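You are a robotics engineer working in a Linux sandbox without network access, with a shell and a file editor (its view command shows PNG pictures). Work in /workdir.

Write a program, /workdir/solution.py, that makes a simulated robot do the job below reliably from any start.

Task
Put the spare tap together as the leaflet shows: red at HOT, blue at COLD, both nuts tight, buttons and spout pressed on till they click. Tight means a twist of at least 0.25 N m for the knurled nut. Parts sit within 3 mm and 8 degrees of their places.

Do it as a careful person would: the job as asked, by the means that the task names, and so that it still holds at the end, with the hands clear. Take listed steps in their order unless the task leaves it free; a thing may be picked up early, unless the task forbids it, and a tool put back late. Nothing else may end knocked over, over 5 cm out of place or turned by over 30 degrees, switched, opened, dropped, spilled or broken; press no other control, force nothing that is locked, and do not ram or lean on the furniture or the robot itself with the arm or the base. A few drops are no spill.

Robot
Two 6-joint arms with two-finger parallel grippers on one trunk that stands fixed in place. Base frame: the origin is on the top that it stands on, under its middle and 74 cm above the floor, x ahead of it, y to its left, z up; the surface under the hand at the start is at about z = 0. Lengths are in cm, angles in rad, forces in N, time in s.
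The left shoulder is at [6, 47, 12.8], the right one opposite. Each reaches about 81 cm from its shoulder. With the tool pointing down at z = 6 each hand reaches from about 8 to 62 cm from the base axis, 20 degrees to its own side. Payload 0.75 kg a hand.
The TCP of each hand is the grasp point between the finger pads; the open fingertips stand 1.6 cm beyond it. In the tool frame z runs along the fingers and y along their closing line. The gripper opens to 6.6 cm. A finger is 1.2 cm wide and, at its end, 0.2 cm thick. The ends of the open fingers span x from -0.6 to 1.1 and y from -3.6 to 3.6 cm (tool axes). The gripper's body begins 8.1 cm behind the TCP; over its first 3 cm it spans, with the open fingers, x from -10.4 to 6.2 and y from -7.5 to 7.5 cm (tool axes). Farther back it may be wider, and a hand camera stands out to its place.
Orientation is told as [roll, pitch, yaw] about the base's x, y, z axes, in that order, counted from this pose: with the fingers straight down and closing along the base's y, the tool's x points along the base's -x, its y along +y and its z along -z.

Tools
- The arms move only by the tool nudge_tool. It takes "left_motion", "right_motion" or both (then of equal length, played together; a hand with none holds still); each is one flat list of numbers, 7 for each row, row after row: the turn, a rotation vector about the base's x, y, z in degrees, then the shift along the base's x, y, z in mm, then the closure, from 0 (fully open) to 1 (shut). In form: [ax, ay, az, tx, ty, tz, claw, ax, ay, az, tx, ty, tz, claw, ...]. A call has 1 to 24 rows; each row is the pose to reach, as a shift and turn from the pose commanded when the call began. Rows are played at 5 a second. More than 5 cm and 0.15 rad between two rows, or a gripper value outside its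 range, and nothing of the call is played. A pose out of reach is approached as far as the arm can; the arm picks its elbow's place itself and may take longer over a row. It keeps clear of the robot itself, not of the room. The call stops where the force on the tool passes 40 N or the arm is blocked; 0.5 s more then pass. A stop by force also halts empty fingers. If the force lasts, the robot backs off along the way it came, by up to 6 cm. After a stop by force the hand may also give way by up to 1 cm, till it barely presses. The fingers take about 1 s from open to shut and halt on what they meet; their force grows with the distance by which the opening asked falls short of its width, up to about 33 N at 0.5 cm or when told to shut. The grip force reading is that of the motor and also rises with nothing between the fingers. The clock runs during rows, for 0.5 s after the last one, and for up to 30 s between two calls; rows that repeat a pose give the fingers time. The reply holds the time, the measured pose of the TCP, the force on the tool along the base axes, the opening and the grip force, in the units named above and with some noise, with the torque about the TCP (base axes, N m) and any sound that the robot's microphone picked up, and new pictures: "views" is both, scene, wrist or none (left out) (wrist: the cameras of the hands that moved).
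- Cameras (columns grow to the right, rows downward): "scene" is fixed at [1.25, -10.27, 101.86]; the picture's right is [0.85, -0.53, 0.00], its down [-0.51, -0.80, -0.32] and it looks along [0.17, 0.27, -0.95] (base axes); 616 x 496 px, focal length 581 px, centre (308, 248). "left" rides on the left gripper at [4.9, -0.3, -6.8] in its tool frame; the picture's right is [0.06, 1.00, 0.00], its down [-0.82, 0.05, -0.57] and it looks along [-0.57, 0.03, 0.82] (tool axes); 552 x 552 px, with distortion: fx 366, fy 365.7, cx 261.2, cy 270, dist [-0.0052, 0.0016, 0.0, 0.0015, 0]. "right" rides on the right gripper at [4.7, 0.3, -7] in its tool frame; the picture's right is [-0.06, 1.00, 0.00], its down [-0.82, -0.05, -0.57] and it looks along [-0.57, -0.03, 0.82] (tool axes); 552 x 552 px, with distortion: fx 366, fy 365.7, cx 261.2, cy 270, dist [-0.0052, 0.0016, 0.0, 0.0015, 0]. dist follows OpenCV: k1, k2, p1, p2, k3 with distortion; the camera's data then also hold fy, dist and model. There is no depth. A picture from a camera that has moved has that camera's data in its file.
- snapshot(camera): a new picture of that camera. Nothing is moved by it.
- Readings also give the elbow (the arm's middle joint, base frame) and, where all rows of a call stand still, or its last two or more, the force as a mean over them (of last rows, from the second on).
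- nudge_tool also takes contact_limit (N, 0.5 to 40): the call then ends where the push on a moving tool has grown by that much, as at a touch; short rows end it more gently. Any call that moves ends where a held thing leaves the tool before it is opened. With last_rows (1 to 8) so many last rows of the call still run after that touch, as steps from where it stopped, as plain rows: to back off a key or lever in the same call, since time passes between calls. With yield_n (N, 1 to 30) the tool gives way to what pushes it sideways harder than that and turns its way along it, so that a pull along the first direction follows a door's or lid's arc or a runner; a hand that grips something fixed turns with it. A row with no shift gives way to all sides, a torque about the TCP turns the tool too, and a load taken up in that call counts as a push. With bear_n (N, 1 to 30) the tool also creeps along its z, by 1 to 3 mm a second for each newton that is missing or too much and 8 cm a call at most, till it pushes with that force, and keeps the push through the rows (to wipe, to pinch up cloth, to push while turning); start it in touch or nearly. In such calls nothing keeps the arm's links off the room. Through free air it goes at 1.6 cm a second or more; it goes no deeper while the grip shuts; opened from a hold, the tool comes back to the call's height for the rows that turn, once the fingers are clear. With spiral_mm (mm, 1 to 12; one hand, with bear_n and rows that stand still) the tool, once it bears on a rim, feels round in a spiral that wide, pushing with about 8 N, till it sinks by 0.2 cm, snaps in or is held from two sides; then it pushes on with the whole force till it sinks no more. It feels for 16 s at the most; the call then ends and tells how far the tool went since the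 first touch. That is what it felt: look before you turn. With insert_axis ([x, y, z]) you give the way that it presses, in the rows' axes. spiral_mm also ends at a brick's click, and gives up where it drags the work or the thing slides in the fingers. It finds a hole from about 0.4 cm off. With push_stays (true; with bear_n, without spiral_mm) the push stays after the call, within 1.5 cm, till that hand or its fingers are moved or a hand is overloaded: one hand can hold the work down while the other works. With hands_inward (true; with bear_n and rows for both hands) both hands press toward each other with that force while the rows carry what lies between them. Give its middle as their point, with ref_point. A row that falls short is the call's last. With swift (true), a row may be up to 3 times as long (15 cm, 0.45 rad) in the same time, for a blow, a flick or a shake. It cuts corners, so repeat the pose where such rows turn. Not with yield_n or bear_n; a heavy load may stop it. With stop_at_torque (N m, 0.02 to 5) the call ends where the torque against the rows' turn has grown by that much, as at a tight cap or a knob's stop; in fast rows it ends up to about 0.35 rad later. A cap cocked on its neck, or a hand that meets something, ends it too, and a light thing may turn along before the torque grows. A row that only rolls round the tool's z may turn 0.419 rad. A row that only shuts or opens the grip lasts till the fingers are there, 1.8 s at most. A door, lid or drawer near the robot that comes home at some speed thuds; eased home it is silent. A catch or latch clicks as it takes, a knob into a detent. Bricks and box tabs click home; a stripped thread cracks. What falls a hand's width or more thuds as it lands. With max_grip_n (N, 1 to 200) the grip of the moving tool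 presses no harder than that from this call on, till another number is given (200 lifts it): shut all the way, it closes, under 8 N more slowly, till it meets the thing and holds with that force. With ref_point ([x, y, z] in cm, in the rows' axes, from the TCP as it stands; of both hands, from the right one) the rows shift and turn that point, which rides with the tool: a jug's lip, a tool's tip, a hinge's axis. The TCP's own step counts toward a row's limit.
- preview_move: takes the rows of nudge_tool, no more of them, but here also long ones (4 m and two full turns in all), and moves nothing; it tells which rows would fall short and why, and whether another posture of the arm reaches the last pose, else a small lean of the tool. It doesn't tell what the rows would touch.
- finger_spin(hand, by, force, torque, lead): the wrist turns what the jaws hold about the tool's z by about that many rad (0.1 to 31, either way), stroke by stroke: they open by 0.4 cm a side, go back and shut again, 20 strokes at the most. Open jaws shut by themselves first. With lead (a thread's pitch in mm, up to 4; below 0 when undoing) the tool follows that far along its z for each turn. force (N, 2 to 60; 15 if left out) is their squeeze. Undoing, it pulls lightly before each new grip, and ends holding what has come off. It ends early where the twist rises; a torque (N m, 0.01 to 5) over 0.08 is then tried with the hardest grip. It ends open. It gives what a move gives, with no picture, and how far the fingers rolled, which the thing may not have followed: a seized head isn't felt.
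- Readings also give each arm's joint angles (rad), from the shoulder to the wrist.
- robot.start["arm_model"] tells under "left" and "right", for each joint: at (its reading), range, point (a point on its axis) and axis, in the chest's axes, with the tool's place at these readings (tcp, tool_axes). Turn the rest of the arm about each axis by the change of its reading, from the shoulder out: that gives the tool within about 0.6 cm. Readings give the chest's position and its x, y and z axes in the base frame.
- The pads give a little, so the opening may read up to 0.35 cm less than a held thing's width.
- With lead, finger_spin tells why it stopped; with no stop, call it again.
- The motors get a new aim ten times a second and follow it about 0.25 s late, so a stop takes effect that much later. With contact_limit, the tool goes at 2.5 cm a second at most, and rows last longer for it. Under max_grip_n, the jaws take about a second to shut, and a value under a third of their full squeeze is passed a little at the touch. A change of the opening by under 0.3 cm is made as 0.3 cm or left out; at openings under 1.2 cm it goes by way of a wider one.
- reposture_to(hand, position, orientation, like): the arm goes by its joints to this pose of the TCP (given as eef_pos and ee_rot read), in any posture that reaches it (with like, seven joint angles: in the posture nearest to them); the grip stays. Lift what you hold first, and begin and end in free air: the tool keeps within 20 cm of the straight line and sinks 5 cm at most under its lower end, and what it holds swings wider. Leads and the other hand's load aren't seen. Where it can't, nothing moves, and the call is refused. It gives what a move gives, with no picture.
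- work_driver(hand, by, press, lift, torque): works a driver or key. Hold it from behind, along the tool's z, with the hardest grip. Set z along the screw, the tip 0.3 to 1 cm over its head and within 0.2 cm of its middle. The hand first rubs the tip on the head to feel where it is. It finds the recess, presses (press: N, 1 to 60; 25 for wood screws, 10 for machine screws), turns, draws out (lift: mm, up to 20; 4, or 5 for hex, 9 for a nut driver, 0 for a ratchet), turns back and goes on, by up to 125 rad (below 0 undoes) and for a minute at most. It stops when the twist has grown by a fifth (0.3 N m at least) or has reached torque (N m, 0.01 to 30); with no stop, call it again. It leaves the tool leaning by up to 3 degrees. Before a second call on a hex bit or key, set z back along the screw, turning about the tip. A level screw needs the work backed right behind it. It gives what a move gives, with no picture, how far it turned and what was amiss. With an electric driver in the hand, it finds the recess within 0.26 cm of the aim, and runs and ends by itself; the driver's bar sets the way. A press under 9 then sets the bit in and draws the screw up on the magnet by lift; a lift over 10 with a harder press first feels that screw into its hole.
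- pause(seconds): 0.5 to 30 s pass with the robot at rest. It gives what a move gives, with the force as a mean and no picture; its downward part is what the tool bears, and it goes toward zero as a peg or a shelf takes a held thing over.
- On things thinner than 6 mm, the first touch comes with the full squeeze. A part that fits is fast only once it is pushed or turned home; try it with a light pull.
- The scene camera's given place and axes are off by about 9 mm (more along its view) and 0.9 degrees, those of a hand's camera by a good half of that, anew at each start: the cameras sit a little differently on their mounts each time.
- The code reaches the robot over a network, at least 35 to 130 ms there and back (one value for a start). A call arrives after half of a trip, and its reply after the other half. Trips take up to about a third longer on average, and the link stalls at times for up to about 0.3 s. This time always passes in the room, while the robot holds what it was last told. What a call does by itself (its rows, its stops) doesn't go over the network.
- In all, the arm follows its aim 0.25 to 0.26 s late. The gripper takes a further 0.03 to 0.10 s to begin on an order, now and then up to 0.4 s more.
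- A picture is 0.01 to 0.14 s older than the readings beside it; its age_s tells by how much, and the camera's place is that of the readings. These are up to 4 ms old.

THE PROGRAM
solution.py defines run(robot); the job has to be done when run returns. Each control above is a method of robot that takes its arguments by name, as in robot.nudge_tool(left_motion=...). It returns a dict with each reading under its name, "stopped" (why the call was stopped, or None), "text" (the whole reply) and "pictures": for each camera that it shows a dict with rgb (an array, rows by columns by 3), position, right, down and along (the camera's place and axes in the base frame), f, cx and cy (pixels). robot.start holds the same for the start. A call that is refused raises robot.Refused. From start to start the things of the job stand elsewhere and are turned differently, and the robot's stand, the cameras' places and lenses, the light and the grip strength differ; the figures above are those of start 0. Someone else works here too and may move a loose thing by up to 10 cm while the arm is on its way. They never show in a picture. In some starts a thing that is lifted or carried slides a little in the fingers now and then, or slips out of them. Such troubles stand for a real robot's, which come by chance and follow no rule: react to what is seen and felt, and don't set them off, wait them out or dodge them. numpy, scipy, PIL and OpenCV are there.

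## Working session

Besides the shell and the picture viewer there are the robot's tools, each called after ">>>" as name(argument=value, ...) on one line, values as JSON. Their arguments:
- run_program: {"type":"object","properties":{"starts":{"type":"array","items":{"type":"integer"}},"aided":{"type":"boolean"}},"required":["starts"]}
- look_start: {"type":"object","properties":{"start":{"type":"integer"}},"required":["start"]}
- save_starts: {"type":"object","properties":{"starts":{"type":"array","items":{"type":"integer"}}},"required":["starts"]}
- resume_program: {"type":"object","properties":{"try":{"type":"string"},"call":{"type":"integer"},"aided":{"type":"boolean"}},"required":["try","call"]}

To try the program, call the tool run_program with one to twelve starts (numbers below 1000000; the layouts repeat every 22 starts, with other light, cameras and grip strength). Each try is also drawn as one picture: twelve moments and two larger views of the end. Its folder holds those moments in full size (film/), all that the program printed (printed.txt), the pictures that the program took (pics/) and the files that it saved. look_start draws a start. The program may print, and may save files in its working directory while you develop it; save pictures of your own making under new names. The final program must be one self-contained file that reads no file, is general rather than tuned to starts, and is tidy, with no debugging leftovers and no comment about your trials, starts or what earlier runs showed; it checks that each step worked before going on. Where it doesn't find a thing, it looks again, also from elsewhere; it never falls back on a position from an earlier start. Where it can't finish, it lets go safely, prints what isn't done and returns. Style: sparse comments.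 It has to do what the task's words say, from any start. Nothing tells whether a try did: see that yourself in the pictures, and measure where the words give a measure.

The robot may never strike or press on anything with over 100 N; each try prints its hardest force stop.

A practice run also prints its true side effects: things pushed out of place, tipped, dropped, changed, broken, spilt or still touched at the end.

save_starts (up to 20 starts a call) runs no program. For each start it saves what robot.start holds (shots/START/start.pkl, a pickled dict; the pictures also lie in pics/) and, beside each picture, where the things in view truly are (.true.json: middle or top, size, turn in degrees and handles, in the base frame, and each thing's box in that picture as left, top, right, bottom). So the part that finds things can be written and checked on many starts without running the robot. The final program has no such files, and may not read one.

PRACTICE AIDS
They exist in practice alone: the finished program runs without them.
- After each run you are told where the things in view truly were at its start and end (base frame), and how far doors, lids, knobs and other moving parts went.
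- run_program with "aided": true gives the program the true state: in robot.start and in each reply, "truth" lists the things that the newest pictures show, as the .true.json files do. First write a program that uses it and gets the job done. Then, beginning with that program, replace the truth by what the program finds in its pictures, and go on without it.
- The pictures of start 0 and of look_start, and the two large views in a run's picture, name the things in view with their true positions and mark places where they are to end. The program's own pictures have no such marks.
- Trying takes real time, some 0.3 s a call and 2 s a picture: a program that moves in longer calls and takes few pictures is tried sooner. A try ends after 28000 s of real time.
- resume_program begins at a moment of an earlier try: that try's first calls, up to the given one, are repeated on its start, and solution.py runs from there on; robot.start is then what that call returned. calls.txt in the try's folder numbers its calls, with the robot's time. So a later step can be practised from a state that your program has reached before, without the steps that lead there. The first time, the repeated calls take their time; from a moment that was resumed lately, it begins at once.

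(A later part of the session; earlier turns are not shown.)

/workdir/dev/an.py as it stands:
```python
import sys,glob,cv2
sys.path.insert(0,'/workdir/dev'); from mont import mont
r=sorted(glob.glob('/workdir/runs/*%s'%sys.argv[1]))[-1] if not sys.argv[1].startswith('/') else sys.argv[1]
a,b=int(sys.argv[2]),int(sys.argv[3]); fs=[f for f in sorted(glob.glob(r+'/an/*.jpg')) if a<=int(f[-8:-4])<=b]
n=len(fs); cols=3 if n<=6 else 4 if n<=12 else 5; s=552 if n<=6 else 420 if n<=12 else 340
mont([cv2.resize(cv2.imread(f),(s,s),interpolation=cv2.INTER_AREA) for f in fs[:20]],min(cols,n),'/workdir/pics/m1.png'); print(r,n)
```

```bash
cd /workdir && cat dev/src/f_world.py dev/src/g_motion.py
```

```text
# ------------------------------------------------------------------- world

ON_TOP = ([0.4, 0.4, 0.02], [0.3, 0.3, 8])
TABLE_TOP = Model().box((-4, -58, 0), (70, 60, 0.1), TABLE).done()
ROBOT = Model()
ROBOT.loft([circle(5.5, 0, 12), circle(5.5, 12, 12), circle(4.5, 70, 12)], DARK)
for _y in (-47, 47):
    ROBOT.loft([circle(10.8, 0, 12), circle(10.8, 1.6, 12)], DARK, (6, _y, 0))
    ROBOT.loft([circle(7.5, 0, 12), circle(7.5, 17, 12)], DARK, (6, _y, 0))
ROBOT.done()
SIDES = [turn(EX, 90), turn(EX, -90)]


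class Thing:
    """A thing that has been seen. Its pose counts from its parent: the table (None), the deck or an arm."""

    def __init__(self, kalman, kind, T, cov):
        self.kalman, self.kind, self.model = kalman, kind, kind.model
        self.local, self.parent, self.fixed = T, None, False
        self.nearest, self.seen_in = np.inf, None
        self.credit = self.quality = self.visible = self.bare = 0.0
        kalman.add(self, cov)

    def pose(self):
        return self.local if self.parent is None else self.parent.pose() @ self.local

    def jacobian(self):
        J = self.kalman.rows(self, np.eye(6))
        return J if self.parent is None else J + adjoint(inv(self.local)) @ self.parent.jacobian()

    def amend(self, step):
        self.local = self.local @ twist(step)

    def attach(self, parent, T, cov):
        self.parent, self.local = parent, T if parent is None else inv(parent.pose()) @ T
        self.kalman.loosen(self.slot, cov, 0.0)

    def middle(self):
        return apply(self.pose(), self.model.centre)

    def play(self):
        """How it may have moved unseen."""
        if self.kind is DECK or self.fixed:
            return spread(0.001, 0.01)
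        if self.parent is None and self.kind is not SPOUT:
            return spread(*ON_TOP, self.pose())
        return spread(0.25, 4)


def rests(kind):
    """The ways in which a kind of thing may be found on the table."""
    if kind is SPOUT:
        upright = kind.resting(np.eye(4))
        return [kind.resting(R) for R in (*SIDES, turn(EY, -16), turn(EY, -33))] + [shifted(upright, 1.4 * EZ)]
    return [kind.resting(np.eye(4))]


def credit(found, visible, away):
    """How far a fit can be trusted to tell what a thing is."""
    return found.quality * min(visible / 0.9, 1) * min(25 / away, 1) ** 0.5


class World:
    """What the hand cameras have seen so far."""

    def __init__(self, kalman):
        self.kalman, self.things, self.doubts = kalman, [], []
        self.cells = np.array([(x, y, 1.0) for x in np.arange(-1, 67, 3) for y in np.arange(-54, 57, 3)])
        self.cells = self.cells[ROBOT.clearance(self.cells) > 0]
        self.unseen = np.ones(len(self.cells), bool)

    def find(self, kind):
        return [t for t in self.things if t.kind is kind]

    def add(self, kind, T, cov):
        self.things.append(Thing(self.kalman, kind, T, cov))
        return self.things[-1]

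    def remove(self, thing):
        note("remove", thing.kind.name, thing.middle())  #D
        self.things.remove(thing)
        self.kalman.remove(thing)

    def bodies(self, arm, but=()):
        base = inv(arm.camera())
        return [(t.model, base @ t.pose()) for t in self.things if t not in but]

    def expect(self, thing, arm):
        """Pose of a thing in a hand's camera, its derivative by the filter's state, and its covariance."""
        O = thing.pose()
        J = thing.jacobian() - adjoint(inv(O) @ arm.pose()) @ arm.jacobian()
        return inv(arm.camera()) @ O, J, J @ self.kalman.P @ J.T + spread(0.002, 0.01)

    def absorb(self, thing, arm, found):
        T, J, cov = self.expect(thing, arm)
        ray = inv(T)[:3, 3] - thing.model.centre
        size = min(thing.model.radius, 3 if thing.kind is LEAFLET else 15)
        floor = spread(0.01 + 0.0006 * norm(ray) + 0.1 * (thing.kind is LEAFLET), 1.3 / size)
        floor[:3, :3] += np.outer(ray, ray) * (0.002 + 0.015 / size) ** 2
        blur = np.linalg.inv(np.eye(6) + found.info @ floor)
        info, moved = blur @ found.info, untwist(inv(T) @ found.T)
        surprise = moved @ np.linalg.solve(np.eye(6) + info @ cov, info @ moved)
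        if surprise > 30 and thing.kind is DECK:
            self.kalman.loosen(arm.slot[17:], arm.DRIFT * min(surprise / 10, 25))
        elif surprise > 30 and thing.fixed:
            return
        elif surprise > 30:
            self.kalman.loosen(thing.slot, thing.play())
        self.kalman.correct(J, info, info @ moved + blur @ found.pull)
        note("  saw", thing.kind.name, "q %.2f n %.0f chi %.0f" % (found.quality, found.amount, surprise), "d %.0f" % norm(ray), moved * [10, 10, 10, 57, 57, 57], level=1 if surprise > 30 else 2)  #D

    def track(self, view, arm, thing):
        """Look for a known thing where it should be. False if the picture speaks against it."""
        T, _, cov = self.expect(thing, arm)
        away, others = norm(apply(T, thing.model.centre)), self.bodies(arm, [thing])
        visible, bare = view.agreement(thing.model, T, others)
        thing.visible, thing.bare, thing.quality = visible, bare, 0.0
        if visible < 0.12 or away > 55 + 2 * thing.model.radius:
            return True
        cov = 2 * cov + 0.25 * thing.play()
        doubt = view.f * np.sqrt(np.trace(cov[:3, :3]) + np.trace(cov[3:, 3:]) * thing.model.radius ** 2 / 4) / away
        found = fit(view, thing.model, T, cov, others, [r for r in (25, 12) if r < 4 * doubt] + [5, 3],
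                    lifted=thing.parent is not None)
        thing.quality = found.quality
        if found.quality > 0.45 and found.amount > 6 and (visible > 0.4 or thing.parent or not thing.kind.loose):
            self.absorb(thing, arm, found)
            thing.seen_in, thing.credit = view, max(thing.credit, credit(found, visible, away))
            return True
        note("  no fit", thing.kind.name, "vis %.2f bare %.2f q %.2f n %.0f d %.0f" % (visible, bare, found.quality, found.amount, away), level=1 if visible > 0.5 else 2)  #D
        if thing.parent is None and thing.kind in ON_TABLE and visible > 0.5 and bare > 0.6 and doubt < 15:
            self.doubts.append(thing.middle())
            self.remove(thing)
        return visible < 0.5

    def slid(self, view, arm, evidence, kind, poses, slide):
        """The best of these poses after sliding each over the table to where the picture has it."""
        C = arm.camera()
        (gain, offset), T = max(((evidence.match(kind.model, inv(C) @ T, kind.colour, slide), T) for T in poses),
                                key=lambda m: m[0][0])
        at = apply(T, kind.model.centre * [1, 1, kind is not LEAFLET])
        ray = C[:3, :3] @ view.rays(view.project(apply(inv(C), at)) + offset)
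        return gain, shifted(T, C[:3, 3] + ray * (at[2] - C[2, 3]) / min(ray[2], -0.1) - at)

    def refined(self, view, arm, evidence, kind, T, step):
        for step, slide in ((step / 2, 0.04), (step / 4, 0.02)):
            here = pose(apply(T, kind.model.centre))
            poses = [here @ turn(EZ, a) @ inv(here) @ T for a in ((-step, 0, step) if kind.symmetry else (0,))]
            gain, T = self.slid(view, arm, evidence, kind, poses, slide * view.f)
        return gain, T

    def unexplained(self, view, arm, but=()):
        free = (view.blocked < 0.01) & (view.mask(TABLE_TOP, inv(arm.camera())) > 0)
        for model, T in self.bodies(arm, but):
            free &= view.mask(model, T, 2 + int(0.15 * view.f / max(norm(apply(T, model.centre)), 10))) == 0
        return free

    def discover_fixture(self, view, arm, kind, xs, ys):
        evidence = Evidence(view, self.unexplained(view, arm), 4)
        poses = [standing(x, y, yaw) for x in xs for y in ys for yaw in range(-30, 31, 10)]
        T = self.refined(view, arm, evidence, kind, self.slid(view, arm, evidence, kind, poses, 50)[1], 10)[1]
        thing = self.add(kind, T, spread([3, 3, 0.02], [0.03, 0.03, 5]))
        T, _, cov = self.expect(thing, arm)
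        found = fit(view, kind.model, T, cov, self.bodies(arm, [thing]), (25, 18, 12, 5, 3))
        vague = np.sqrt(np.linalg.inv(found.info + np.linalg.inv(spread([3, 3, 0.02], [0.1, 0.1, 5]))).diagonal()[:2].max())
        note("fixture", kind.name, thing.local[:2, 3], heading(thing.local), "q %.2f n %.0f vague %.2f" % (found.quality, found.amount, vague))  #D
        if found.quality > (0.6 if kind is DECK else 0.3) and found.amount > 25 and vague < 0.2:
            self.absorb(thing, arm, found)
        else:
            self.remove(thing)

    def identify(self, view, arm, free, blob, unsure):
        """The kind and pose that best account for a patch of the picture, and how far that can be trusted."""
        C, (rows, columns), others = arm.camera(), np.nonzero(blob), self.bodies(arm, unsure)
        ray = C[:3, :3] @ view.rays(np.array([columns.mean(), rows.mean()]))
        away = (C[2, 3] - 1.5) / max(-ray[2], 0.1)
        scale, spot = view.f / away, C[:3, 3] + ray * away
        area = {m: view.looks[m][blob].sum() / scale ** 2 for m in (BRASS, RED, BLUE, WOOD)}
        if away > 55 or sum(area.values()) < 0.8:
            return None
        evidence = Evidence(view, free & (cv2.dilate(blob.astype(np.uint8), np.ones((9, 9)), iterations=3) > 0),
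                            max(int(scale / 5 + 0.5), 1))
        slide, options = 0.5 * max(np.ptp(rows), np.ptp(columns)) + scale, []
        for kind in ON_TABLE:
            least = {BRASS: 22 if kind is SPOUT else 4, WOOD: 15}.get(kind.colour, 0.25)
            if area[kind.colour] > least:
                step = 15 if kind.symmetry != 180 or kind.colour == WOOD else 30
                for rest in rests(kind):
                    level = apply(rest, kind.model.centre)[2]
                    at = (spot + ray * (level - 1.5) / ray[2]) * [1, 1, 0]
                    poses = [pose(at) @ turn(EZ, yaw) @ rest for yaw in range(0, kind.symmetry or 1, step)]
                    options.append((*self.slid(view, arm, evidence, kind, poses, slide), kind, step))
        options.sort(key=lambda o: -o[0])
        guesses = [(kind, self.refined(view, arm, evidence, kind, T, step)[1], 1.0)
                   for gain, T, kind, step in options[:4] if gain > 0.55 * options[0][0]]
        guesses += [(t.kind, t.pose(), 1.1) for t in unsure if blob[view.mask(t.model, inv(C) @ t.pose()) > 0].any()]
        most, best = 0, None
        for kind, T, favour in guesses:
            cov = spread([0.5, 0.5, 0.6], 8) if kind is SPOUT else spread([0.5, 0.5, 0.15], [0.7, 0.7, 10], T)
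            found = fit(view, kind.model, inv(C) @ T, cov, others, (12, 8, 5, 3) if scale > 14 else (8, 5, 3))
            merit = evidence.match(kind.model, found.T, kind.colour, 0)[0] * (0.3 + found.quality) * favour
            visible, bare = view.agreement(kind.model, found.T, others)
            note("    try", kind.name, "merit %.1f q %.2f vis %.2f bare %.2f tilt %.0f" % (merit / scale ** 2, found.quality, visible, bare, tilt(T)), level=2)  #D
            if found.quality > 0.45 and visible > 0.6 and bare < 0.25 and merit > most:
                most, best = merit, (kind, T, found, credit(found, visible, away))
        if best is None and sum(area.values()) > 1.5 and TABLE_TOP.clearance(spot[None] * [1, 1, 0])[0] < 0.5:
            self.doubts.append(spot)
        return best

    def admit(self, view, arm, kind, T, found, trust):
        """Enter what a picture shows, in place of what was thought to be there unless that was seen better."""
        O = arm.camera() @ found.T
        middle, body = apply(O, kind.model.centre), apply(O, kind.model.probes)
        rivals = [t for t in self.things if t.parent is None and t.kind in ON_TABLE
                  and (t.model.clearance(apply(inv(t.pose()), body), 0.1) < 0).mean() > (0.02 if t.kind is kind else 0.2)]
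        same = [t for t in rivals if t.kind is kind and t.seen_in is view and norm(t.middle() - middle) < 0.5
                and min(angle(V, O) for V in kind.variants(t.pose(), 10)) < 17]
        if not same and any(t.credit > trust and (t.kind is not kind or t.seen_in is view) for t in rivals):
            return None
        for rival in rivals:
            if rival not in same[:1]:
                self.remove(rival)
        if not same:
            same = [self.add(kind, T, spread(1.0, 10) if kind is SPOUT else spread([1, 1, 0.02], [0.3, 0.3, 15], T))]
            self.absorb(same[0], arm, found)
            note("new", kind.name, same[0].middle(), "yaw %.0f tilt %.0f q %.2f trust %.2f" % (heading(same[0].pose()), tilt(same[0].pose()), found.quality, trust))  #D
        thing = same[0]
        thing.seen_in, thing.nearest, thing.credit = view, norm(apply(found.T, kind.model.centre)), max(thing.credit, trust)
        return thing

    def discover(self, view, arm, unsure):
        """Account for whatever else lies on the table in this picture."""
        free = self.unexplained(view, arm, unsure)
        stuff = sum(view.looks[m] for m in (BRASS, RED, BLUE, WOOD)) > 0.5
        todo = cv2.morphologyEx((stuff & free).astype(np.uint8), cv2.MORPH_OPEN, np.ones((3, 3)))
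        for _ in range(14):
            joined = cv2.morphologyEx(todo, cv2.MORPH_CLOSE, np.ones((5, 5)))
            count, labels, stats, _ = cv2.connectedComponentsWithStats(joined)
            if count < 2 or stats[1:, 4].max() < 45:
                break
            blob = labels == 1 + stats[1:, 4].argmax()
            best = self.identify(view, arm, free, blob, unsure)
            thing = best and self.admit(view, arm, *best)
            if thing is None:
                todo[blob] = 0
                continue
            unsure = [t for t in unsure if t is not thing and t in self.things]
            covered = view.mask(thing.model, best[2].T, 3) > 0
            todo[covered if todo[covered & blob].sum() > 20 else covered | blob] = 0
            free &= ~covered

    def in_sight(self, view, C):
        """Which cells of the table a camera there would show well."""
        P = apply(inv(C), self.cells)
        clear = (P[:, 2] > 5) & (norm(P, axis=1) < 50) & view.inside(view.project(P))
        for d in (EX, -EX, EY, -EY):
            uv = view.project(P + 2.5 * d)
            clear &= view.inside(uv) & (view.sample(view.blocked, uv) < 0.01)
        large = [(t.model, inv(C) @ t.pose()) for t in self.things if t.kind in (DECK, LEAFLET, SPOUT)]
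        clear[clear] = cast(large, unit(P[clear]))[0] > norm(P[clear], axis=1)
        return clear

    def look(self, arm, discover=True):
        view, eye = arm.picture(), arm.camera()[:3, 3]
        note(arm.hand, "LOOK", arm.pose()[:3, 3], level=2)  #D
        unsure = []
        for thing in sorted(self.things, key=lambda t: (t.kind is not DECK, norm(t.middle() - eye))):
            agrees = self.track(view, arm, thing)
            if thing in self.things and thing.parent is None and thing.kind in ON_TABLE:
                closer = thing.visible > 0.85 and norm(thing.middle() - eye) < 0.75 * thing.nearest
                if not agrees or closer and thing.kind.loose:
                    unsure.append(thing)
        if discover:
            self.discover(view, arm, unsure)
            self.unseen &= ~self.in_sight(view, arm.camera())
        show(self, view, arm)  #D
        return view

    def obstacles(self, but=()):
        things = [t for t in self.things if t not in but and not isinstance(t.parent, Arm)]
        return [(t.model, inv(t.pose()), t.middle()) for t in things] + [(ROBOT, np.eye(4), ROBOT.centre)]


def clearance(points, obstacles, limit=3.0):
    lo, hi, least = points.min(0), points.max(0), limit
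    for model, into, middle in obstacles:
        if norm(np.clip(middle, lo, hi) - middle) < model.radius + least:
            least = min(least, model.clearance(apply(into, points), max(least, 0.1)).min())
    return least


# ------------------------------------------------------------------ motion

def gaze(point, away, yaw, pitch):
    """Tool pose from which the hand's camera sees a point clear of the fingers."""
    R = rot(EZ * rad(yaw)) @ rot(-EY * rad(pitch)) @ DOWN
    return pose(point - R @ (np.array([4.8, 0, -6.9]) + away * np.array([-0.25, 0, 0.97])), R)


def backed(T, by):
    return T @ pose((0, 0, -by))


class Mover:
    """Moves the arms among the things, one at a time, and looks around."""

    def __init__(self, robot):
        kalman = Filter()
        self.robot, self.world = robot, World(kalman)
        self.arms = [Arm(robot, hand, kalman) for hand in ("left", "right")]
        self.parked = set()
        self.random = np.random.default_rng(0)
        self.deck = self.last_view = None
        self.hot_on_left = 0.0

    def cloud(self, arm):
        points = hand_points(arm.gap)
        return points if arm.held is None else np.vstack([points, apply(arm.held.local, arm.held.model.skin)])

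    def room(self, arm, q, cloud, obstacles):
        T, joints, _ = arm.chain.frames(q)
        forearm = np.linspace(joints[2], joints[3], 6)[3:] - 4 * EZ
        points = np.vstack([apply(arm.pose(q), cloud), forearm])
        return min(points[:, 2].min(), clearance(points, obstacles), arm.own_room(T))

    def stations(self, arm, ends):
        """Joint angles that a route may pass through: above its ends, and anywhere high over the table."""
        chain, poses = arm.chain, []
        for T in ends:
            inward = unit((chain.shoulder - T[:3, 3]) * [1, 1, 0])
            poses += [shifted(T, rise * EZ + back * inward) for rise in (3, 6, 10, 15, 22) for back in (0, 8)]
        for _ in range(30):
            T = blend(*ends, self.random.uniform())
            poses.append(shifted(T, self.random.uniform((-10, -15, 0), (25, 15, 25))))
        return [arm.home] + [arm.solve(T) for T in poses if arm.slack(T) > 0]

    def route(self, arm, goal):
        """Joint waypoints of the shortest way found to a goal that keeps clear of everything."""
        cloud, obstacles = self.cloud(arm), self.world.obstacles()
        ends = [(arm.pose(q), self.room(arm, q, cloud, obstacles)) for q in (arm.q, goal)]
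        nodes = np.array([arm.q, goal, *self.stations(arm, [T for T, _ in ends])])

        def clear(a, b, leeway):
            for q in self.random.permutation(arm.steps(a, b, 1.8)):
                wanted = min([2.2] + [room - 0.25 + 0.3 * distance(arm.pose(q), T) for T, room in ends])
                if self.room(arm, q, cloud, obstacles) < wanted - leeway:
                    return False
            return True

        for leeway in (0, 0.9):
            length, checked = norm((nodes[:, None] - nodes) * [45, 45, 30, 10, 12, 8], axis=2) + 4, set()
            for _ in range(400):
                total, onward = dijkstra(length, indices=1, return_predecessors=True)
                if total[0] == np.inf:
                    break
                path = [0]
                while path[-1] != 1:
                    path.append(onward[path[-1]])
                for a, b in set(zip(path, path[1:])) - checked:
                    if not clear(nodes[a], nodes[b], leeway):
                        length[a, b] = length[b, a] = 0
                        break
                    checked.add((a, b))
                else:
                    note(arm.hand, "route", path, "leeway", leeway, _, ends[1][0][:3, 3], level=1 if leeway else 2)  #D
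                    return list(nodes[path[1:]])
        raise Trouble("no clear way was found")

    def go(self, arm, goal):
        if not arm.synced and self.room(arm, arm.q, self.cloud(arm), self.world.obstacles()) > 2.0:
            arm.sync()
        arm.follow(self.route(arm, goal), 3.0 if arm.held else 4.2)
        if not arm.synced and self.room(arm, arm.q, self.cloud(arm), self.world.obstacles()) > 2.0:
            arm.sync()

    def park(self, arm):
        if arm not in self.parked:
            self.go(arm, arm.home)
            self.parked.add(arm)

    def travel(self, arm, T):
        self.park(self.other(arm))
        self.parked.discard(arm)
        self.go(arm, arm.solve(T))

    def other(self, arm):
        return self.arms[arm is self.arms[0]]

    def look(self, arm, discover=True):
        self.last_view = self.world.look(arm, discover)
        return self.last_view

    def can_stand(self, arm, T, obstacles):
        return arm.slack(T) > 0.03 and self.room(arm, arm.solve(T), OPEN_HAND, obstacles) > 2.5

    def look_at(self, point, away=24, arm=None, yaw=None, pitch=0, discover=True):
        """Take a picture of a place, from as near to the wished side as can be reached."""
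        point, obstacles, options = np.asarray(point, float), self.world.obstacles(), []
        for a in [arm] if arm else self.arms:
            reach = (point - a.chain.shoulder)[:2]
            wished = np.degrees(np.arctan2(reach[1], reach[0])) if yaw is None else yaw
            for dy, dp, dd in itertools.product(range(-150, 181, 30), (0, 12, -12, 24, 36), (0, 7)):
                cost = norm(reach) + 10 * (a in self.parked) + 0.15 * abs(dy) + 0.6 * abs(dp) + dd
                options.append((cost, a, (point, away + dd, wished + dy, pitch + dp)))
        for _, a, where in sorted(options, key=lambda o: o[0]):
            T = gaze(*where)
            eye = apply(T, (4.8, 0, -6.9))
            sight = np.linspace(eye, point + 3 * unit(eye - point), 20)
            if self.can_stand(a, T, obstacles) and clearance(sight, [o for o in obstacles if o[0].radius > 12]) > 0.8:
                if a.held is None and a.claw > 0:
                    a.set_gap(FULL_GAP)
                self.travel(a, T)
                return self.look(a, discover)
        return None

    def read_labels(self, arm, view):
        """Gather evidence on which end of the deck bears the red HOT label and which the blue COLD one."""
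        T = inv(arm.camera()) @ self.deck.pose()
        for side in (1, -1) if inv(T)[0, 3] < -8 else ():
            uv = view.project(apply(T, block((-4.5, -1.5, 2.7), (-4.5, 1.5, 3.6), 0.3) + side * SEAT_SPACING * EY))
            clear = view.inside(uv) & (view.sample(view.blocked, uv) < 0.01)
            self.hot_on_left += side * np.mean(clear * view.sample(view.looks[RED] - view.looks[BLUE], uv))

    def find_deck(self):
        """Find the deck and the leaflet, and let each arm learn its errors from a few sights of the deck."""
        world = self.world
        for arm in self.arms:
            side = arm.chain.side
            for x, y, yaw in [(35, 3, 0), (38, 8, -25), (32, -5, -50), (42, 0, -10), (27, 5, -20)]:
                if self.deck is None:
                    view = self.look_at((x, y * side, 4), 40, arm, yaw * side, 10, False)
                    if view:
                        world.discover_fixture(view, arm, DECK, range(26, 48, 6), range(-12, 13, 6))
                        self.deck = next(iter(world.find(DECK)), None)
            if self.deck is None:
                continue
            for y, yaw, pitch in [(0, -10, 25), (12, -20, 25), (-8, -35, 30), (18, 0, 25)]:
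                if not world.find(LEAFLET):
                    x = self.deck.pose()[0, 3]
                    view = self.look_at((x + 12, y * side, 0), 46, arm, yaw * side, pitch, False)
                    if view:
                        world.discover_fixture(view, arm, LEAFLET, x + np.arange(18, 34, 5), range(-24, 29, 7))
            for y, away, yaw, pitch in [(2, 34, 0, 10), (5, 27, -90, 0), (7, 25, 40, -5), (0, 25, -45, 20)]:
                view = self.look_at(apply(self.deck.pose(), (0, y * side, DECK_TOP)), away, arm, yaw * side, pitch, False)
                if view:
                    self.read_labels(arm, view)
        note("labels %.2f" % self.hot_on_left)  #D
        if self.deck is None:
            raise Trouble("the deck was not found")

    def sweep_poses(self):
        poses, obstacles = [], self.world.obstacles()
        for arm in self.arms:
            for x, y, yaw, pitch in itertools.product(range(4, 64, 11), (-4, 10, 25, 40), (0, -90, 90, 180), (-10, 12)):
                T = gaze(np.array([x, y * arm.chain.side, 0.0]) + self.random.uniform(-3, 3, 3), 36, yaw, pitch)
                if self.can_stand(arm, T, obstacles):
                    poses.append((arm, T, self.world.in_sight(self.last_view, T @ arm.mount)))
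        return poses

    def search(self, found, pictures=30):
        """Look over the table until found() holds: first where something is unclear, then where nothing was seen."""
        world, poses, visited = self.world, None, []
        for _ in range(pictures):
            if found():
                return True
            doubts = [p for p in world.doubts if sum(norm((p - v)[:2]) < 4 for v in visited) < 1 + (not world.unseen.any())]
            known = [t.middle() for t in world.things if t.kind in ON_TABLE and t.nearest < 30]
            world.doubts = doubts = [p for p in doubts if all(norm((p - k)[:2]) > 2.5 for k in known)]
            try:
                if doubts and (len(visited) < 2 or world.unseen.mean() < 0.3):
                    visited.append(doubts[-1])
                    self.look_at(doubts[-1] * [1, 1, 0], 30, yaw=self.random.uniform(-180, 180) if len(visited) > 4 else None)
                    continue
                poses = poses or self.sweep_poses()
                arm, T, sight = max(poses, key=lambda p: (p[2] & world.unseen).sum() * (0.6 if p[0] in self.parked else 1))
                if not (sight & world.unseen).any():
                    world.unseen[:], poses = True, None
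                    continue
                world.unseen &= ~sight
                self.travel(arm, T)
                self.look(arm)
            except Trouble as trouble:
                note("search trouble", trouble)  #D
        return found()
```

```bash
cd /workdir && python dev/an.py 020_start76 746 783 && tail -20 runs/020_start76/printed.txt | cut -c1-200
```

```text
/workdir/runs/020_start76 13
Stopped because the spout was not found. Not done: spout
```

View /workdir/pics/m1.png

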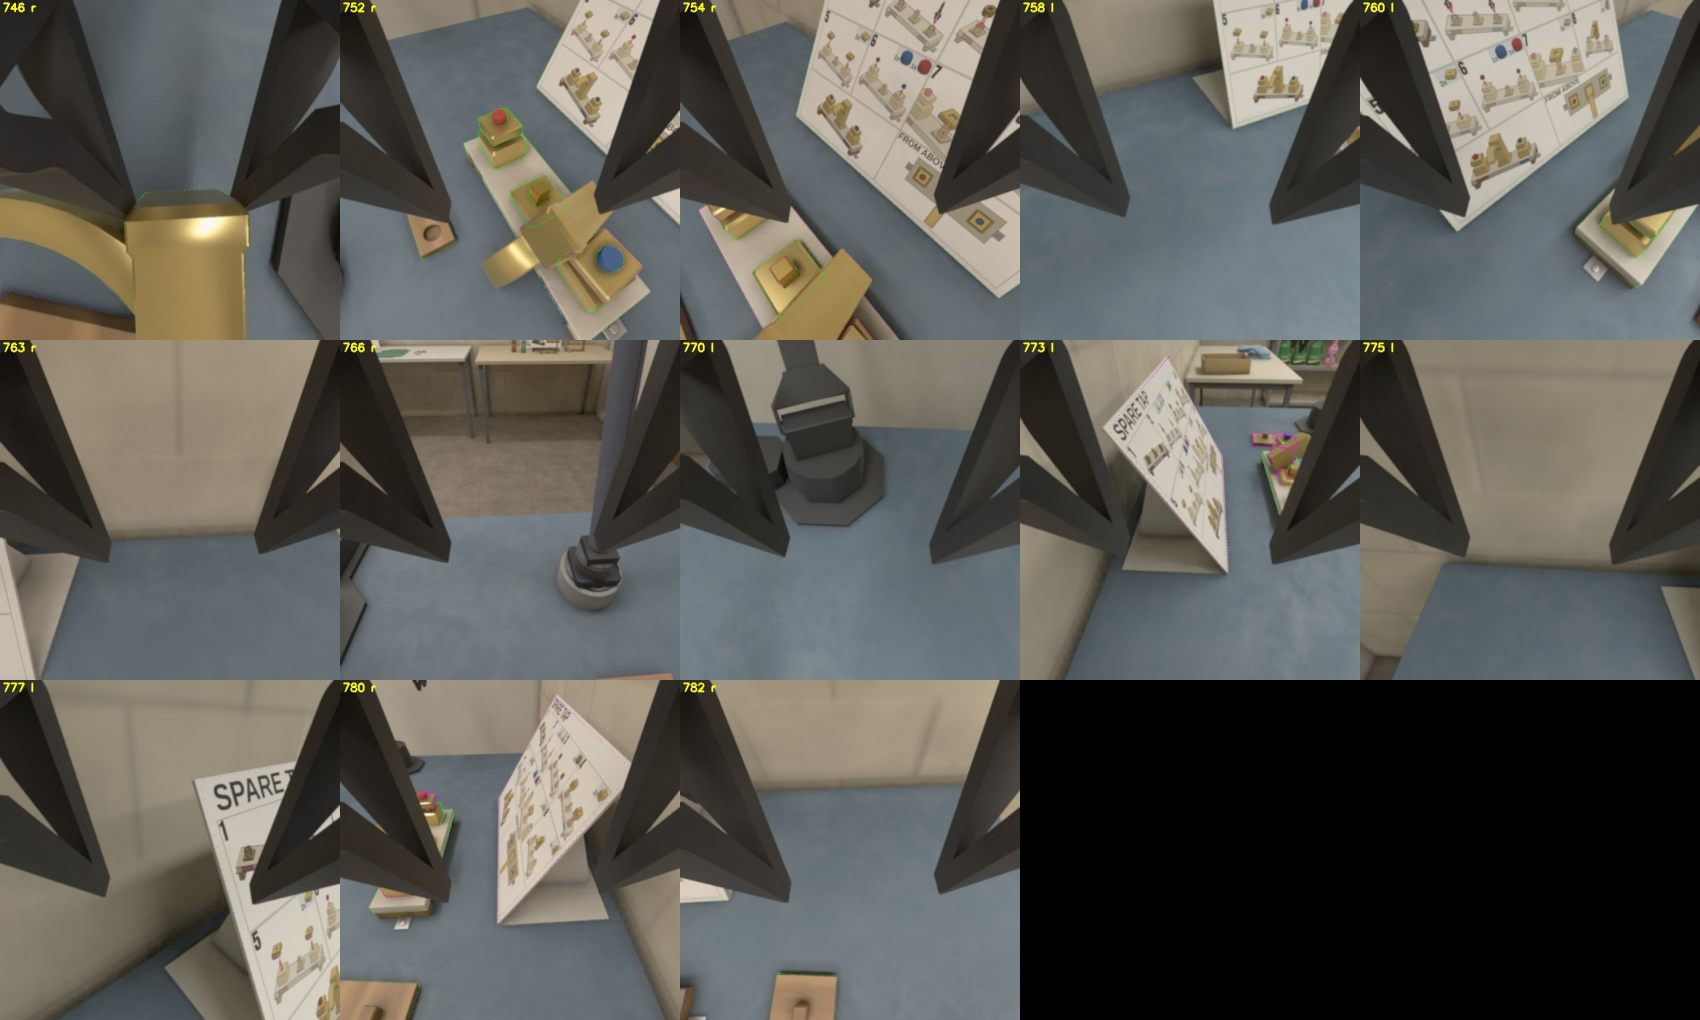

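```bash
cd /workdir && ls runs | cut -c1-3 | sort | uniq -c | tr '\n' ' '; echo; for r in runs/0*; do [ -f $r/log.txt ] && awk -v R=$(basename $r) '/ pick /{pick=$1" "$3" "$4} /nut grip/{pick="(nut grip)"} /left the tool|slipped out|falls|thud/{ if(pick!="(nut grip)") print R, "picked", pick, "|", substr($0,1,110)}' $r/log.txt; done | cut -c1-190; echo; for r in runs/01[6-9]* runs/020*; do [ -f $r/log.txt ] && awk -v R=$(basename $r) '/ pick /{pick=$1" "$3" "$4; p=0} / held True/{s=$0; gsub(/.*\[/,"",s); gsub(/\].*/,"",s); split(s,v," "); d=sqrt(v[1]^2+v[3]^2); if(d-p>6) print R, "picked", pick, "|", substr($0,1,90); p=d}' $r/log.txt; done | cut -c1-170
```

```text
      1 003       1 004       1 005       1 006       4 007       4 008       3 009       2 010       2 011       4 012       1 013       1 014       3 015       1 016      12 017       1 018      12 019      12 020 
014_start4 picked 248 nut left |  301 TEXT nudge_tool ['stopped in row 1 (left hand): the held thing left the tool; the commanded pose is now t
014_start4 picked 248 nut left | stopped in row 1 (left hand): the held thing left the tool; the commanded pose is now the measured one
015_start15 picked 277 nut right |  279 TEXT nudge_tool ['stopped in row 7 (right hand): the held thing left the tool; the commanded pose is now 
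015_start15 picked 277 nut right |  279 TROUBLE the nut slipped out
015_start15 picked 293 nut right |  296 TEXT nudge_tool ['stopped in row 1 (right hand): the held thing left the tool; the commanded pose is now 
015_start15 picked 293 nut right |  296 TROUBLE the nut slipped out
017_start52 picked 229 nut right |  274 TROUBLE the nut slipped out
017_start55 picked 652 flange right |  679 TROUBLE the flange slipped out
017_start55 picked 652 flange right |  695 TEXT nudge_tool ['heard: thud']
017_start55 picked 711 flange right |  713 TEXT nudge_tool ['stopped in row 7 (right hand): the held thing left the tool; the commanded pose is now 
017_start55 picked 729 flange right |  740 TEXT nudge_tool ['stopped in row 3 (right hand): the held thing left the tool; the commanded pose is now 
017_start56 picked 605 spout right |  677 TEXT nudge_tool ['stopped in row 10 (right hand): the held thing left the tool; the commanded pose is now
020_start76 picked 742 spout right |  748 TEXT nudge_tool ['stopped in row 7 (right hand): the held thing left the tool; the commanded pose is now 

017_start55 picked 345 cover left |  350 held True [-1.26  0.02 -6.29 -0.02 -1.68  0.23] 5.15
017_start56 picked 605 spout right |  609 held True [ 0.64 -0.39  7.12  1.92  5.55  0.89] 4.37
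017_start57 picked 1025 blue button |  1030 held True [-7.49 -0.26 -4.04  0.05 -1.48  0.18] 1.84
019_start49 picked 676 spout right |  680 held True [ 0.53 -0.83  7.61 -0.42  6.57 -0.43] 4.37 q 0.62
019_start53 picked 58 red cartridge |  78 held True [ 4.72 -0.73 -9.97  0.37 -0.36 -0.15] 0.7 q 0.53
019_start53 picked 58 red cartridge |  93 held True [  6.36  -1.13 -16.57   1.59   1.74  -0.54] 0.7 q 0.57
019_start62 picked 753 spout right |  757 held True [ 1.11 -1.01  6.83 -0.46  7.96 -0.22] 4.36 q 0.62
```

```bash
cd /workdir && grep -H "plan spout" runs/017*/log.txt runs/019*/log.txt runs/020*/log.txt | sed 's/.log.txt//;s/runs.//;s/array//' | cut -c1-150; cat dev/src/b_models.py
```

```text
017_start44: 74 plan spout [38.31 -7.5   4.53] 24 26 cost 7.6 ('right', -60, ([  6.89, -27.98,   2.17]), False)
017_start45: 656 plan spout [ 50.96 -27.47   3.08] 2 20 cost 6.7 ('right', -90, ([ 9.4 , -8.84,  2.17]), False)
017_start45: 684 plan spout [ 16.46 -10.55   2.1 ] 11 20 cost 1.5 ('left', -60, ([40.02, -0.18,  5.29]), True)
017_start47: 717 plan spout [ 23.86 -34.59   2.14] 2 20 cost 6.7 ('right', 90, ([ 10.07, -13.94,   2.17]), False)
017_start47: 741 plan spout [ 16.53 -10.38   2.17] 6 20 cost 1.4 ('right', -60, ([39.77,  0.26,  5.27]), True)
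017_start49: 592 plan spout [ 28.18 -34.47   2.06] 6 25 cost 1.5 ('right', -52, ([35.21,  5.25,  5.28]), True)
017_start49: 601 plan spout [ 28.18 -34.48   2.08] 6 25 cost 1.5 ('right', -52, ([35.21,  5.24,  5.29]), True)
017_start49: 611 plan spout [ 28.18 -34.48   2.08] 6 25 cost 1.5 ('right', -52, ([35.22,  5.24,  5.29]), True)
017_start49: 621 plan spout [ 28.18 -34.49   2.09] 6 25 cost 1.5 ('right', -52, ([35.22,  5.24,  5.29]), True)
017_start49: 630 plan spout [ 28.19 -34.48   2.09] 6 25 cost 1.5 ('right', -52, ([35.22,  5.25,  5.29]), True)
017_start49: 639 plan spout [ 28.19 -34.49   2.1 ] 6 25 cost 1.5 ('right', -52, ([35.22,  5.25,  5.29]), True)
017_start49: 648 plan spout [ 28.19 -34.48   2.1 ] 6 25 cost 1.5 ('right', -52, ([35.22,  5.25,  5.29]), True)
017_start49: 657 plan spout [ 28.19 -34.48   2.1 ] 6 25 cost 1.5 ('right', -52, ([35.22,  5.25,  5.29]), True)
017_start50: 597 plan spout [ 26.04 -21.84   2.05] 6 26 cost 3.4 ('right', -52, ([30.71,  9.99,  5.27]), True)
017_start50: 601 plan spout [ 25.94 -21.63   2.52] 4 26 cost 4.2 ('right', -52, ([30.7 ,  9.98,  5.27]), True)
017_start50: 608 plan spout [ 25.97 -21.62   2.53] 4 26 cost 4.0 ('right', -52, ([30.7 ,  9.99,  5.27]), True)
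017_start50: 614 plan spout [ 25.98 -21.61   2.53] 4 26 cost 4.0 ('right', -52, ([30.7 ,  9.99,  5.27]), True)
017_start50: 620 plan spout [ 25.98 -21.61   2.53] 4 26 cost 3.9 ('right', -52, ([30.7 ,  9.99,  5.27]), True)
017_start50: 626 plan spout [ 25.98 -21.6    2.53] 4 26 cost 3.9 ('right', -52, ([30.7 ,  9.99,  5.27]), True)
017_start50: 629 plan spout [ 25.98 -21.6    2.53] 4 26 cost 3.9 ('right', -52, ([30.7 ,  9.99,  5.27]), True)
017_start50: 636 plan spout [ 25.99 -21.6    2.54] 4 26 cost 3.9 ('right', -52, ([30.7 ,  9.99,  5.27]), True)
017_start51: 623 plan spout [ 28.35 -35.93   2.73] 6 32 cost 1.5 ('right', -60, ([30.53,  0.03,  5.27]), True)
017_start56: 592 plan spout [ 42.13 -25.96   2.64] 6 22 cost 1.3 ('right', -52, ([40.56, 10.55,  5.27]), True)
017_start56: 785 plan spout [38.94  5.95  3.57] 3 22 cost 2.5 ('left', -60, ([40.55, 10.49,  5.26]), True)
017_start56: 973 plan spout [37.97  5.16  2.1 ] 0 22 cost inf None
017_start56: 975 plan spout [37.96  5.16  2.1 ] 0 22 cost inf None
017_start56: 977 plan spout [37.96  5.16  2.1 ] 0 22 cost inf None
017_start57: 1092 plan spout [ 39.83 -31.53   2.09] 1 25 cost 8.2 ('right', 90, ([  4.9 , -13.34,   2.17]), False)
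017_start57: 1119 plan spout [ 11.99 -15.2    2.17] 10 25 cost 1.6 ('left', -60, ([34.44,  5.3 ,  5.27]), True)
019_start48: 651 plan spout [ 29.15 -28.93   2.13] 2 25 cost 6.7 ('right', 90, ([  7.91, -13.66,   2.19]), False)
019_start48: 676 plan spout [ 15.04 -11.72   2.22] 6 25 cost 1.5 ('right', -60, ([34.81,  0.06,  5.28]), True)
019_start49: 658 plan spout [ 28.2  -34.52   2.07] 2 25 cost 8.0 ('right', 90, ([11.58, -9.43,  2.19]), False)
019_start49: 668 plan spout [ 29.81 -40.69   2.25] 2 25 cost 4.2 ('right', -52, ([35.2 ,  5.23,  5.28]), True)
019_start49: 689 plan spout [18.27 -6.    2.09] 6 25 cost 1.6 ('right', -60, ([35.15,  5.22,  5.28]), True)
019_start53: 783 plan spout [ 45.15 -12.34   2.63] 0 22 cost inf None
019_start53: 787 plan spout [ 45.15 -12.34   2.62] 0 22 cost inf None
019_start53: 789 plan spout [ 45.15 -12.35   2.62] 0 22 cost inf None
019_start53: 791 plan spout [ 45.15 -12.35   2.62] 0 22 cost inf None
019_start53: 793 plan spout [ 45.15 -12.35   2.62] 0 22 cost inf None
019_start53: 796 plan spout [ 45.15 -12.35   2.61] 0 22 cost inf None
019_start53: 799 plan spout [ 45.15 -12.35   2.61] 0 22 cost inf None
019_start53: 801 plan spout [ 45.15 -12.35   2.61] 0 22 cost inf None
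019_start54: 747 plan spout [ 28.48 -42.02   2.1 ] 4 32 cost 3.3 ('right', -52, ([30.22, -4.84,  5.27]), True)
019_start58: 626 plan spout [29.98 -8.57  2.12] 8 26 cost 2.4 ('right', -52, ([35.  ,  4.93,  5.3 ]), True)
019_start59: 673 plan spout [ 47.51 -22.73   6.57] 19 20 cost 1.6 ('right', -52, ([40.21,  5.49,  5.26]), True)
019_start60: 681 plan spout [ 43.38 -28.38   2.81] 2 20 cost 6.7 ('right', 90, ([  7.08, -16.93,   2.19]), False)
019_start60: 698 plan spout [ 43.37 -28.37   2.83] 2 20 cost 6.9 ('right', -90, ([ 16.93, -19.92,   2.19]), False)
019_start60: 723 plan spout [ 13.51 -13.39   2.19] 7 20 cost 1.4 ('right', -60, ([39.79, -5.28,  5.27]), True)
019_start61: 713 plan spout [ 23.92 -34.39   2.13] 2 24 cost 6.7 ('right', 90, ([  5.58, -18.43,   2.19]), False)
019_start61: 735 plan spout [ 11.89 -15.12   2.22] 6 24 cost 1.4 ('right', -52, ([35.27, -4.74,  5.26]), True)
019_start62: 744 plan spout [ 42.88 -40.34   2.14] 6 25 cost 1.4 ('right', -52, ([34.71, -5.09,  5.28]), True)
019_start62: 769 plan spout [ 10.37 -14.91   2.16] 10 25 cost 1.4 ('right', -60, ([34.72, -5.1 ,  5.28]), True)
019_start63: 683 plan spout [ 31.3  -32.77   2.2 ] 6 20 cost 1.4 ('right', -52, ([40.21,  4.94,  5.27]), True)
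019_start64: 665 plan spout [ 37.19 -22.46   2.11] 6 22 cost 1.3 ('right', -52, ([40.97, 10.1 ,  5.27]), True)
019_start64: 694 plan spout [19.92 -1.41  2.13] 8 22 cost 1.4 ('right', -60, ([40.91, 10.09,  5.27]), True)
019_start64: 726 plan spout [19.67 -1.48  2.2 ] 8 22 cost 1.4 ('right', -60, ([40.9 , 10.11,  5.28]), True)
019_start65: 654 plan spout [ 38.37 -36.33   2.68] 6 32 cost 1.7 ('right', -52, ([30.18, -0.15,  5.28]), True)
019_start65: 693 plan spout [ 12.   -15.01   2.19] 8 33 cost 1.6 ('right', -52, ([30.16, -0.17,  5.28]), True)
020_start53: 702 plan spout [ 44.94 -12.48   2.74] 2 22 cost 7.8 ('right', 90, ([12.53,  0.61,  2.19]), False)
020_start53: 738 plan spout [19.71 -1.49  2.25] 4 22 cost 6.5 ('left', -90, ([12.22, -1.26,  2.19]), False)
020_start53: 759 plan spout [19.41 -1.45  2.23] 6 22 cost 1.3 ('right', -52, ([40.19,  9.78,  5.27]), True)
020_start66: 70 plan spout [38.38 -7.42  4.31] 25 26 cost 7.6 ('right', -60, ([  6.89, -27.97,   2.19]), False)
020_start66: 712 plan spout [  9.17 -21.05   2.03] 6 26 cost 1.4 ('right', -52, ([34.95,  5.12,  5.28]), True)
020_start67: 696 plan spout [ 50.92 -27.29   3.07] 2 20 cost 6.7 ('right', -90, ([ 9.41, -8.84,  2.19]), False)
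020_start67: 725 plan spout [ 16.5  -10.59   2.19] 12 20 cost 1.5 ('left', -60, ([39.93, -0.02,  5.29]), True)
020_start69: 782 plan spout [ 24.03 -34.53   2.15] 1 20 cost 7.7 ('right', 90, ([ 10.08, -13.93,   2.19]), False)
020_start69: 810 plan spout [ 16.41 -10.49   2.16] 6 20 cost 1.5 ('right', -60, ([39.9 ,  0.3 ,  5.27]), True)
020_start70: 657 plan spout [ 29.08 -28.69   2.14] 2 25 cost 6.7 ('right', 90, ([  7.91, -13.66,   2.19]), False)
020_start70: 685 plan spout [ 14.94 -12.25   2.18] 6 25 cost 1.5 ('right', -60, ([34.78,  0.32,  5.27]), True)
020_start71: 661 plan spout [ 28.22 -34.57   2.07] 2 25 cost 8.0 ('right', 90, ([11.58, -9.43,  2.19]), False)
020_start71: 685 plan spout [17.89 -5.95  2.19] 6 25 cost 1.5 ('right', -60, ([35.28,  5.16,  5.28]), True)
020_start72: 621 plan spout [ 25.42 -21.95   2.11] 2 26 cost 7.7 ('right', 90, ([  2.58, -19.93,   2.19]), False)
020_start72: 648 plan spout [  8.87 -16.45   2.19] 6 26 cost 2.0 ('right', -52, ([30.22,  9.77,  5.27]), True)
020_start73: 604 plan spout [ 28.35 -35.69   2.79] 6 32 cost 1.5 ('right', -60, ([30.48,  0.13,  5.26]), True)
020_start73: 609 plan spout [ 28.23 -35.98   2.45] 4 32 cost 1.5 ('right', -60, ([30.5 ,  0.16,  5.26]), True)
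020_start73: 633 plan spout [ 13.54 -11.95   2.16] 5 32 cost 1.6 ('right', -60, ([30.47,  0.16,  5.26]), True)
020_start74: 702 plan spout [ 38.56 -41.48   3.02] 6 25 cost 1.4 ('right', -52, ([ 34.97, -10.41,   5.25]), True)
020_start76: 731 plan spout [ 28.38 -42.18   2.09] 4 32 cost 3.3 ('right', -52, ([30.12, -4.97,  5.27]), True)


DECK_TOP, SEAT_SPACING = 4.0, 10.0
FULL_GAP = 6.6
PINCH = np.array([0.35, 0.0, 1.25])  # where the fingertips meet a part, in the tool frame


def deck_model():
    m = Model(0.35).loft([rect(4.5, 14.5, 2.3, 0.15), rect(4.5, 14.5, 3.9, 0.15), rect(4.4, 14.4, DECK_TOP, 0.1)], WHITE)
    for side in (-1, 0, 1):
        at = (0, side * SEAT_SPACING, DECK_TOP)
        m.loft([rect(2.2, 2.2, 0, 0.24), rect(2.2, 2.2, 0.42, 0.24), rect(2.12, 2.12, 0.5, 0.16)], BRASS, at)
        if side:
            m.loft([circle(1.55, 0.5), circle(1.55, 2.13), circle(1.44, 2.24)], BRASS, at)
            m.box((-4.5, 13.5 * side - 1, 0), (4.5, 13.5 * side + 1, 2.3), WOOD, fitted=False)
            m.box((-1.1, 15.6 * side - 1.1, 0), (1.1, 15.6 * side + 1.1, 0.3), WHITE, fitted=False)
        else:
            m.loft([rect(0.87, 0.87, 0.5), rect(0.87, 0.87, 3.48), rect(0.67, 0.67, 3.68)], BRASS, at)
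    return m


def leaflet_model():
    side = [(-9.6, 0.1), (-9.3, 0.1), (4.8, 26.3), (4.5, 26.3)]
    m = Model(0.8).loft([[(y, -x, z) for y, z in side] for x in (-21.1, 21.1)], WHITE)
    return m.box((-9.3, -21.1, 0), (9.6, 21.1, 0.3), WHITE, fitted=False)


def spout_stand_model():
    m = Model(0.3).box((-4, -6.25, 0), (4, 6.25, 1.4), WOOD)
    for y in (-2.75, 2.75):  # the peg is at one of these two places
        m.box((-0.8, y - 0.8, 1.4), (0.8, y + 0.8, 3.3), WOOD, fitted=False)
    return m


def cartridge_model(colour):
    m = Model(0.15).loft([circle(1.04, 0), circle(1.04, 1.7)], colour, creases=(1,))
    m.box((-1.44, -0.24, 1.1), (1.44, 0.24, 1.72), BRASS)
    m.loft([circle(0.65, 1.7, 16), circle(0.65, 3.07, 16)], BRASS)
    m.box((-0.38, -0.38, 3.07), (0.38, 0.38, 5.3), BRASS)
    return m.loft([circle(0.31, 5.3, 12), circle(0.31, 6.08, 12), circle(0.21, 6.25, 12)], BRASS, creases=(2,))


def slab_model(half, height, bevel, inset, foot=0.0):
    rings = [rect(half, half, foot, 0.25), rect(half, half, height - bevel, 0.25), rect(half - inset, half - inset, height, 0.22)]
    return Model(0.15).loft(rings, BRASS, creases=(1, 2))


def disc_model(colour, *profile):
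    return Model(0.15).loft([circle(radius, z) for radius, z in profile], colour, creases=(len(profile) - 1,))


def spout_model():
    m = Model(0.25).loft([rect(2.02, 2.02, 0, 0.2), rect(2.02, 2.02, 8.4, 0.2)], BRASS, creases=(0,))
    cap = [(2.04, 8.25, 0.2), (2.19, 8.4, 0.25), (2.19, 9.53, 0.25), (1.87, 9.97, 0.1)]
    m.loft([rect(half, half, z, r) for half, z, r in cap], BRASS, creases=(2, 3))
    outer = [(-1.9, 8.26), (-3.7, 9.61), (-5.6, 10.41), (-7.6, 10.63), (-9.5, 10.21), (-11.0, 9.26), (-12.15, 7.91)]
    inner = [(-1.9, 5.6), (-3.8, 7.76), (-5.6, 8.8), (-7.4, 9.17), (-9.0, 8.9), (-10.3, 8.14), (-11.11, 7.21)]
    w = 1.48
    m.loft([[(a, w, b), (a, -w, b), (c, -w, d), (c, w, d)] for (a, b), (c, d) in zip(outer, inner)], BRASS, convex=False)
    return m.loft([circle(0.65, 6.6, 8), circle(0.65, 7.7, 8)], DARK, (-10.7, 0, 0), fitted=False)


def finger_model(gap, root=-5.6):
    m = Model(0.15)
    for side in (1, -1):
        rings = []
        for z in (root, 1.6):
            t = (1.6 - z) / 4.1
            x0, x1, y0, y1 = -0.13 - 1.485 * t, 0.87 + 0.81 * t, gap / 2 + 0.415 * t, gap / 2 + 0.16 + 1.82 * t
            rings.append([(x1, side * y1, z), (x0, side * y1, z), (x0, side * y0, z), (x1, side * y0, z)])
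        m.loft(rings, DARK)
    m.done()
    m.n1[m.points[:, 2] < -2.2] = 0  # only the tapered ends are fitted
    return m


def block(lo, hi, cell=1.6):
    """Points that fill a box."""
    axes = [np.linspace(a, b, 2 + int((b - a) / cell)) for a, b in zip(lo, hi)]
    return np.stack(np.meshgrid(*axes), -1).reshape(-1, 3)


PALM = np.vstack([block((-3, -7.5, -11.1), (3, 7.5, -8.1), 2.2), block((-11.2, -2.4, -13.5), (-6, 2.4, -8.1), 2.8),
                  block((3, -1, -8.5), (6.2, 1, -6.0), 2.6), block((-3.5, -3.5, -22), (3.5, 3.5, -14), 4.1)])


def hand_points(gap):
    tips = block((0, 0, -1), (1, 1, 1), 0.6)
    points = []
    for z in (1.6, 1.0, 0.2, -1.0, -2.5, -4.0, -6.0):
        t = (1.6 - max(z, -4.0)) / 4.1
        x = -0.13 - 1.485 * t + tips[:, 0] * (1 + 2.3 * t + (z < -3))
        y = np.sign(tips[:, 2] + 0.01) * (gap / 2 + 0.415 * t + np.round(tips[:, 1]) * (0.16 + 1.4 * t))
        points.append(np.unique(np.c_[x, y, np.full(len(x), z)], axis=0))
    return np.vstack(points + [PALM])


OPEN_HAND = hand_points(FULL_GAP)


class Kind:
    """A sort of thing: its shape, how many there are, and the turn about z that leaves it looking the same."""

    def __init__(self, name, model, colour, count=1, symmetry=0, loose=True):
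        self.name, self.model, self.colour = name, model.done(), colour
        self.count, self.symmetry, self.loose = count, symmetry, loose
        self.size = norm(model.corners[:, :2], axis=1).max()

    def resting(self, R):
        """The pose with that orientation in which it stands on the table, its middle over the origin."""
        middle = R[:3, :3] @ self.model.centre
        return shifted(R, -np.r_[middle[:2], apply(R, self.model.corners)[:, 2].min()])

    def variants(self, T, step=30):
        """The poses in which it looks the same."""
        return [T @ turn(EZ, yaw) for yaw in range(0, 360, self.symmetry or step)]


DECK = Kind("deck", deck_model(), WHITE, symmetry=180, loose=False)
LEAFLET = Kind("leaflet", leaflet_model(), WHITE, symmetry=360, loose=False)
SPOUT_STAND = Kind("spout stand", spout_stand_model(), WOOD, symmetry=180, loose=False)
CARTRIDGE_STAND = Kind("cartridge stand", Model(0.3).box((-5, -2.2, 0), (5, 2.2, 1.4), WOOD), WOOD, symmetry=180, loose=False)
RED_CARTRIDGE = Kind("red cartridge", cartridge_model(RED), RED, symmetry=180)
BLUE_CARTRIDGE = Kind("blue cartridge", cartridge_model(BLUE), BLUE, symmetry=180)
NUT = Kind("nut", disc_model(BRASS, (1.86, 0), (1.94, 0.1), (1.94, 1.39), (1.87, 1.6)).hole(circle(0.8, 1.6)), BRASS, 2)
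COVER = Kind("cover", slab_model(2.6, 3.3, 0.4, 0.3).hole(circle(0.755, 3.3)), BRASS, 2, 90)
HANDLE = Kind("handle", slab_model(2.2, 2.1, 0.2, 0.2, 0.68).hole(rect(0.445, 0.445, 2.1))
              .loft([circle(1.2, 0, 12), circle(1.2, 0.68, 12)], BRASS, fitted=False), BRASS, 2, 90)
RED_BUTTON = Kind("red button", disc_model(RED, (0.99, 0), (0.99, 0.91), (0.87, 1.17)), RED)
BLUE_BUTTON = Kind("blue button", disc_model(BLUE, (0.99, 0), (0.99, 0.91), (0.87, 1.17)), BLUE)
FLANGE = Kind("flange", slab_model(2.7, 1.3, 0.31, 0.3).hole(rect(0.968, 0.968, 1.3)), BRASS, 1, 90)
SPOUT = Kind("spout", spout_model(), BRASS, symmetry=360)
CARTRIDGES, BUTTONS = (RED_CARTRIDGE, BLUE_CARTRIDGE), (RED_BUTTON, BLUE_BUTTON)
ON_TABLE = (*CARTRIDGES, NUT, COVER, HANDLE, *BUTTONS, FLANGE, SPOUT, SPOUT_STAND, CARTRIDGE_STAND)
```

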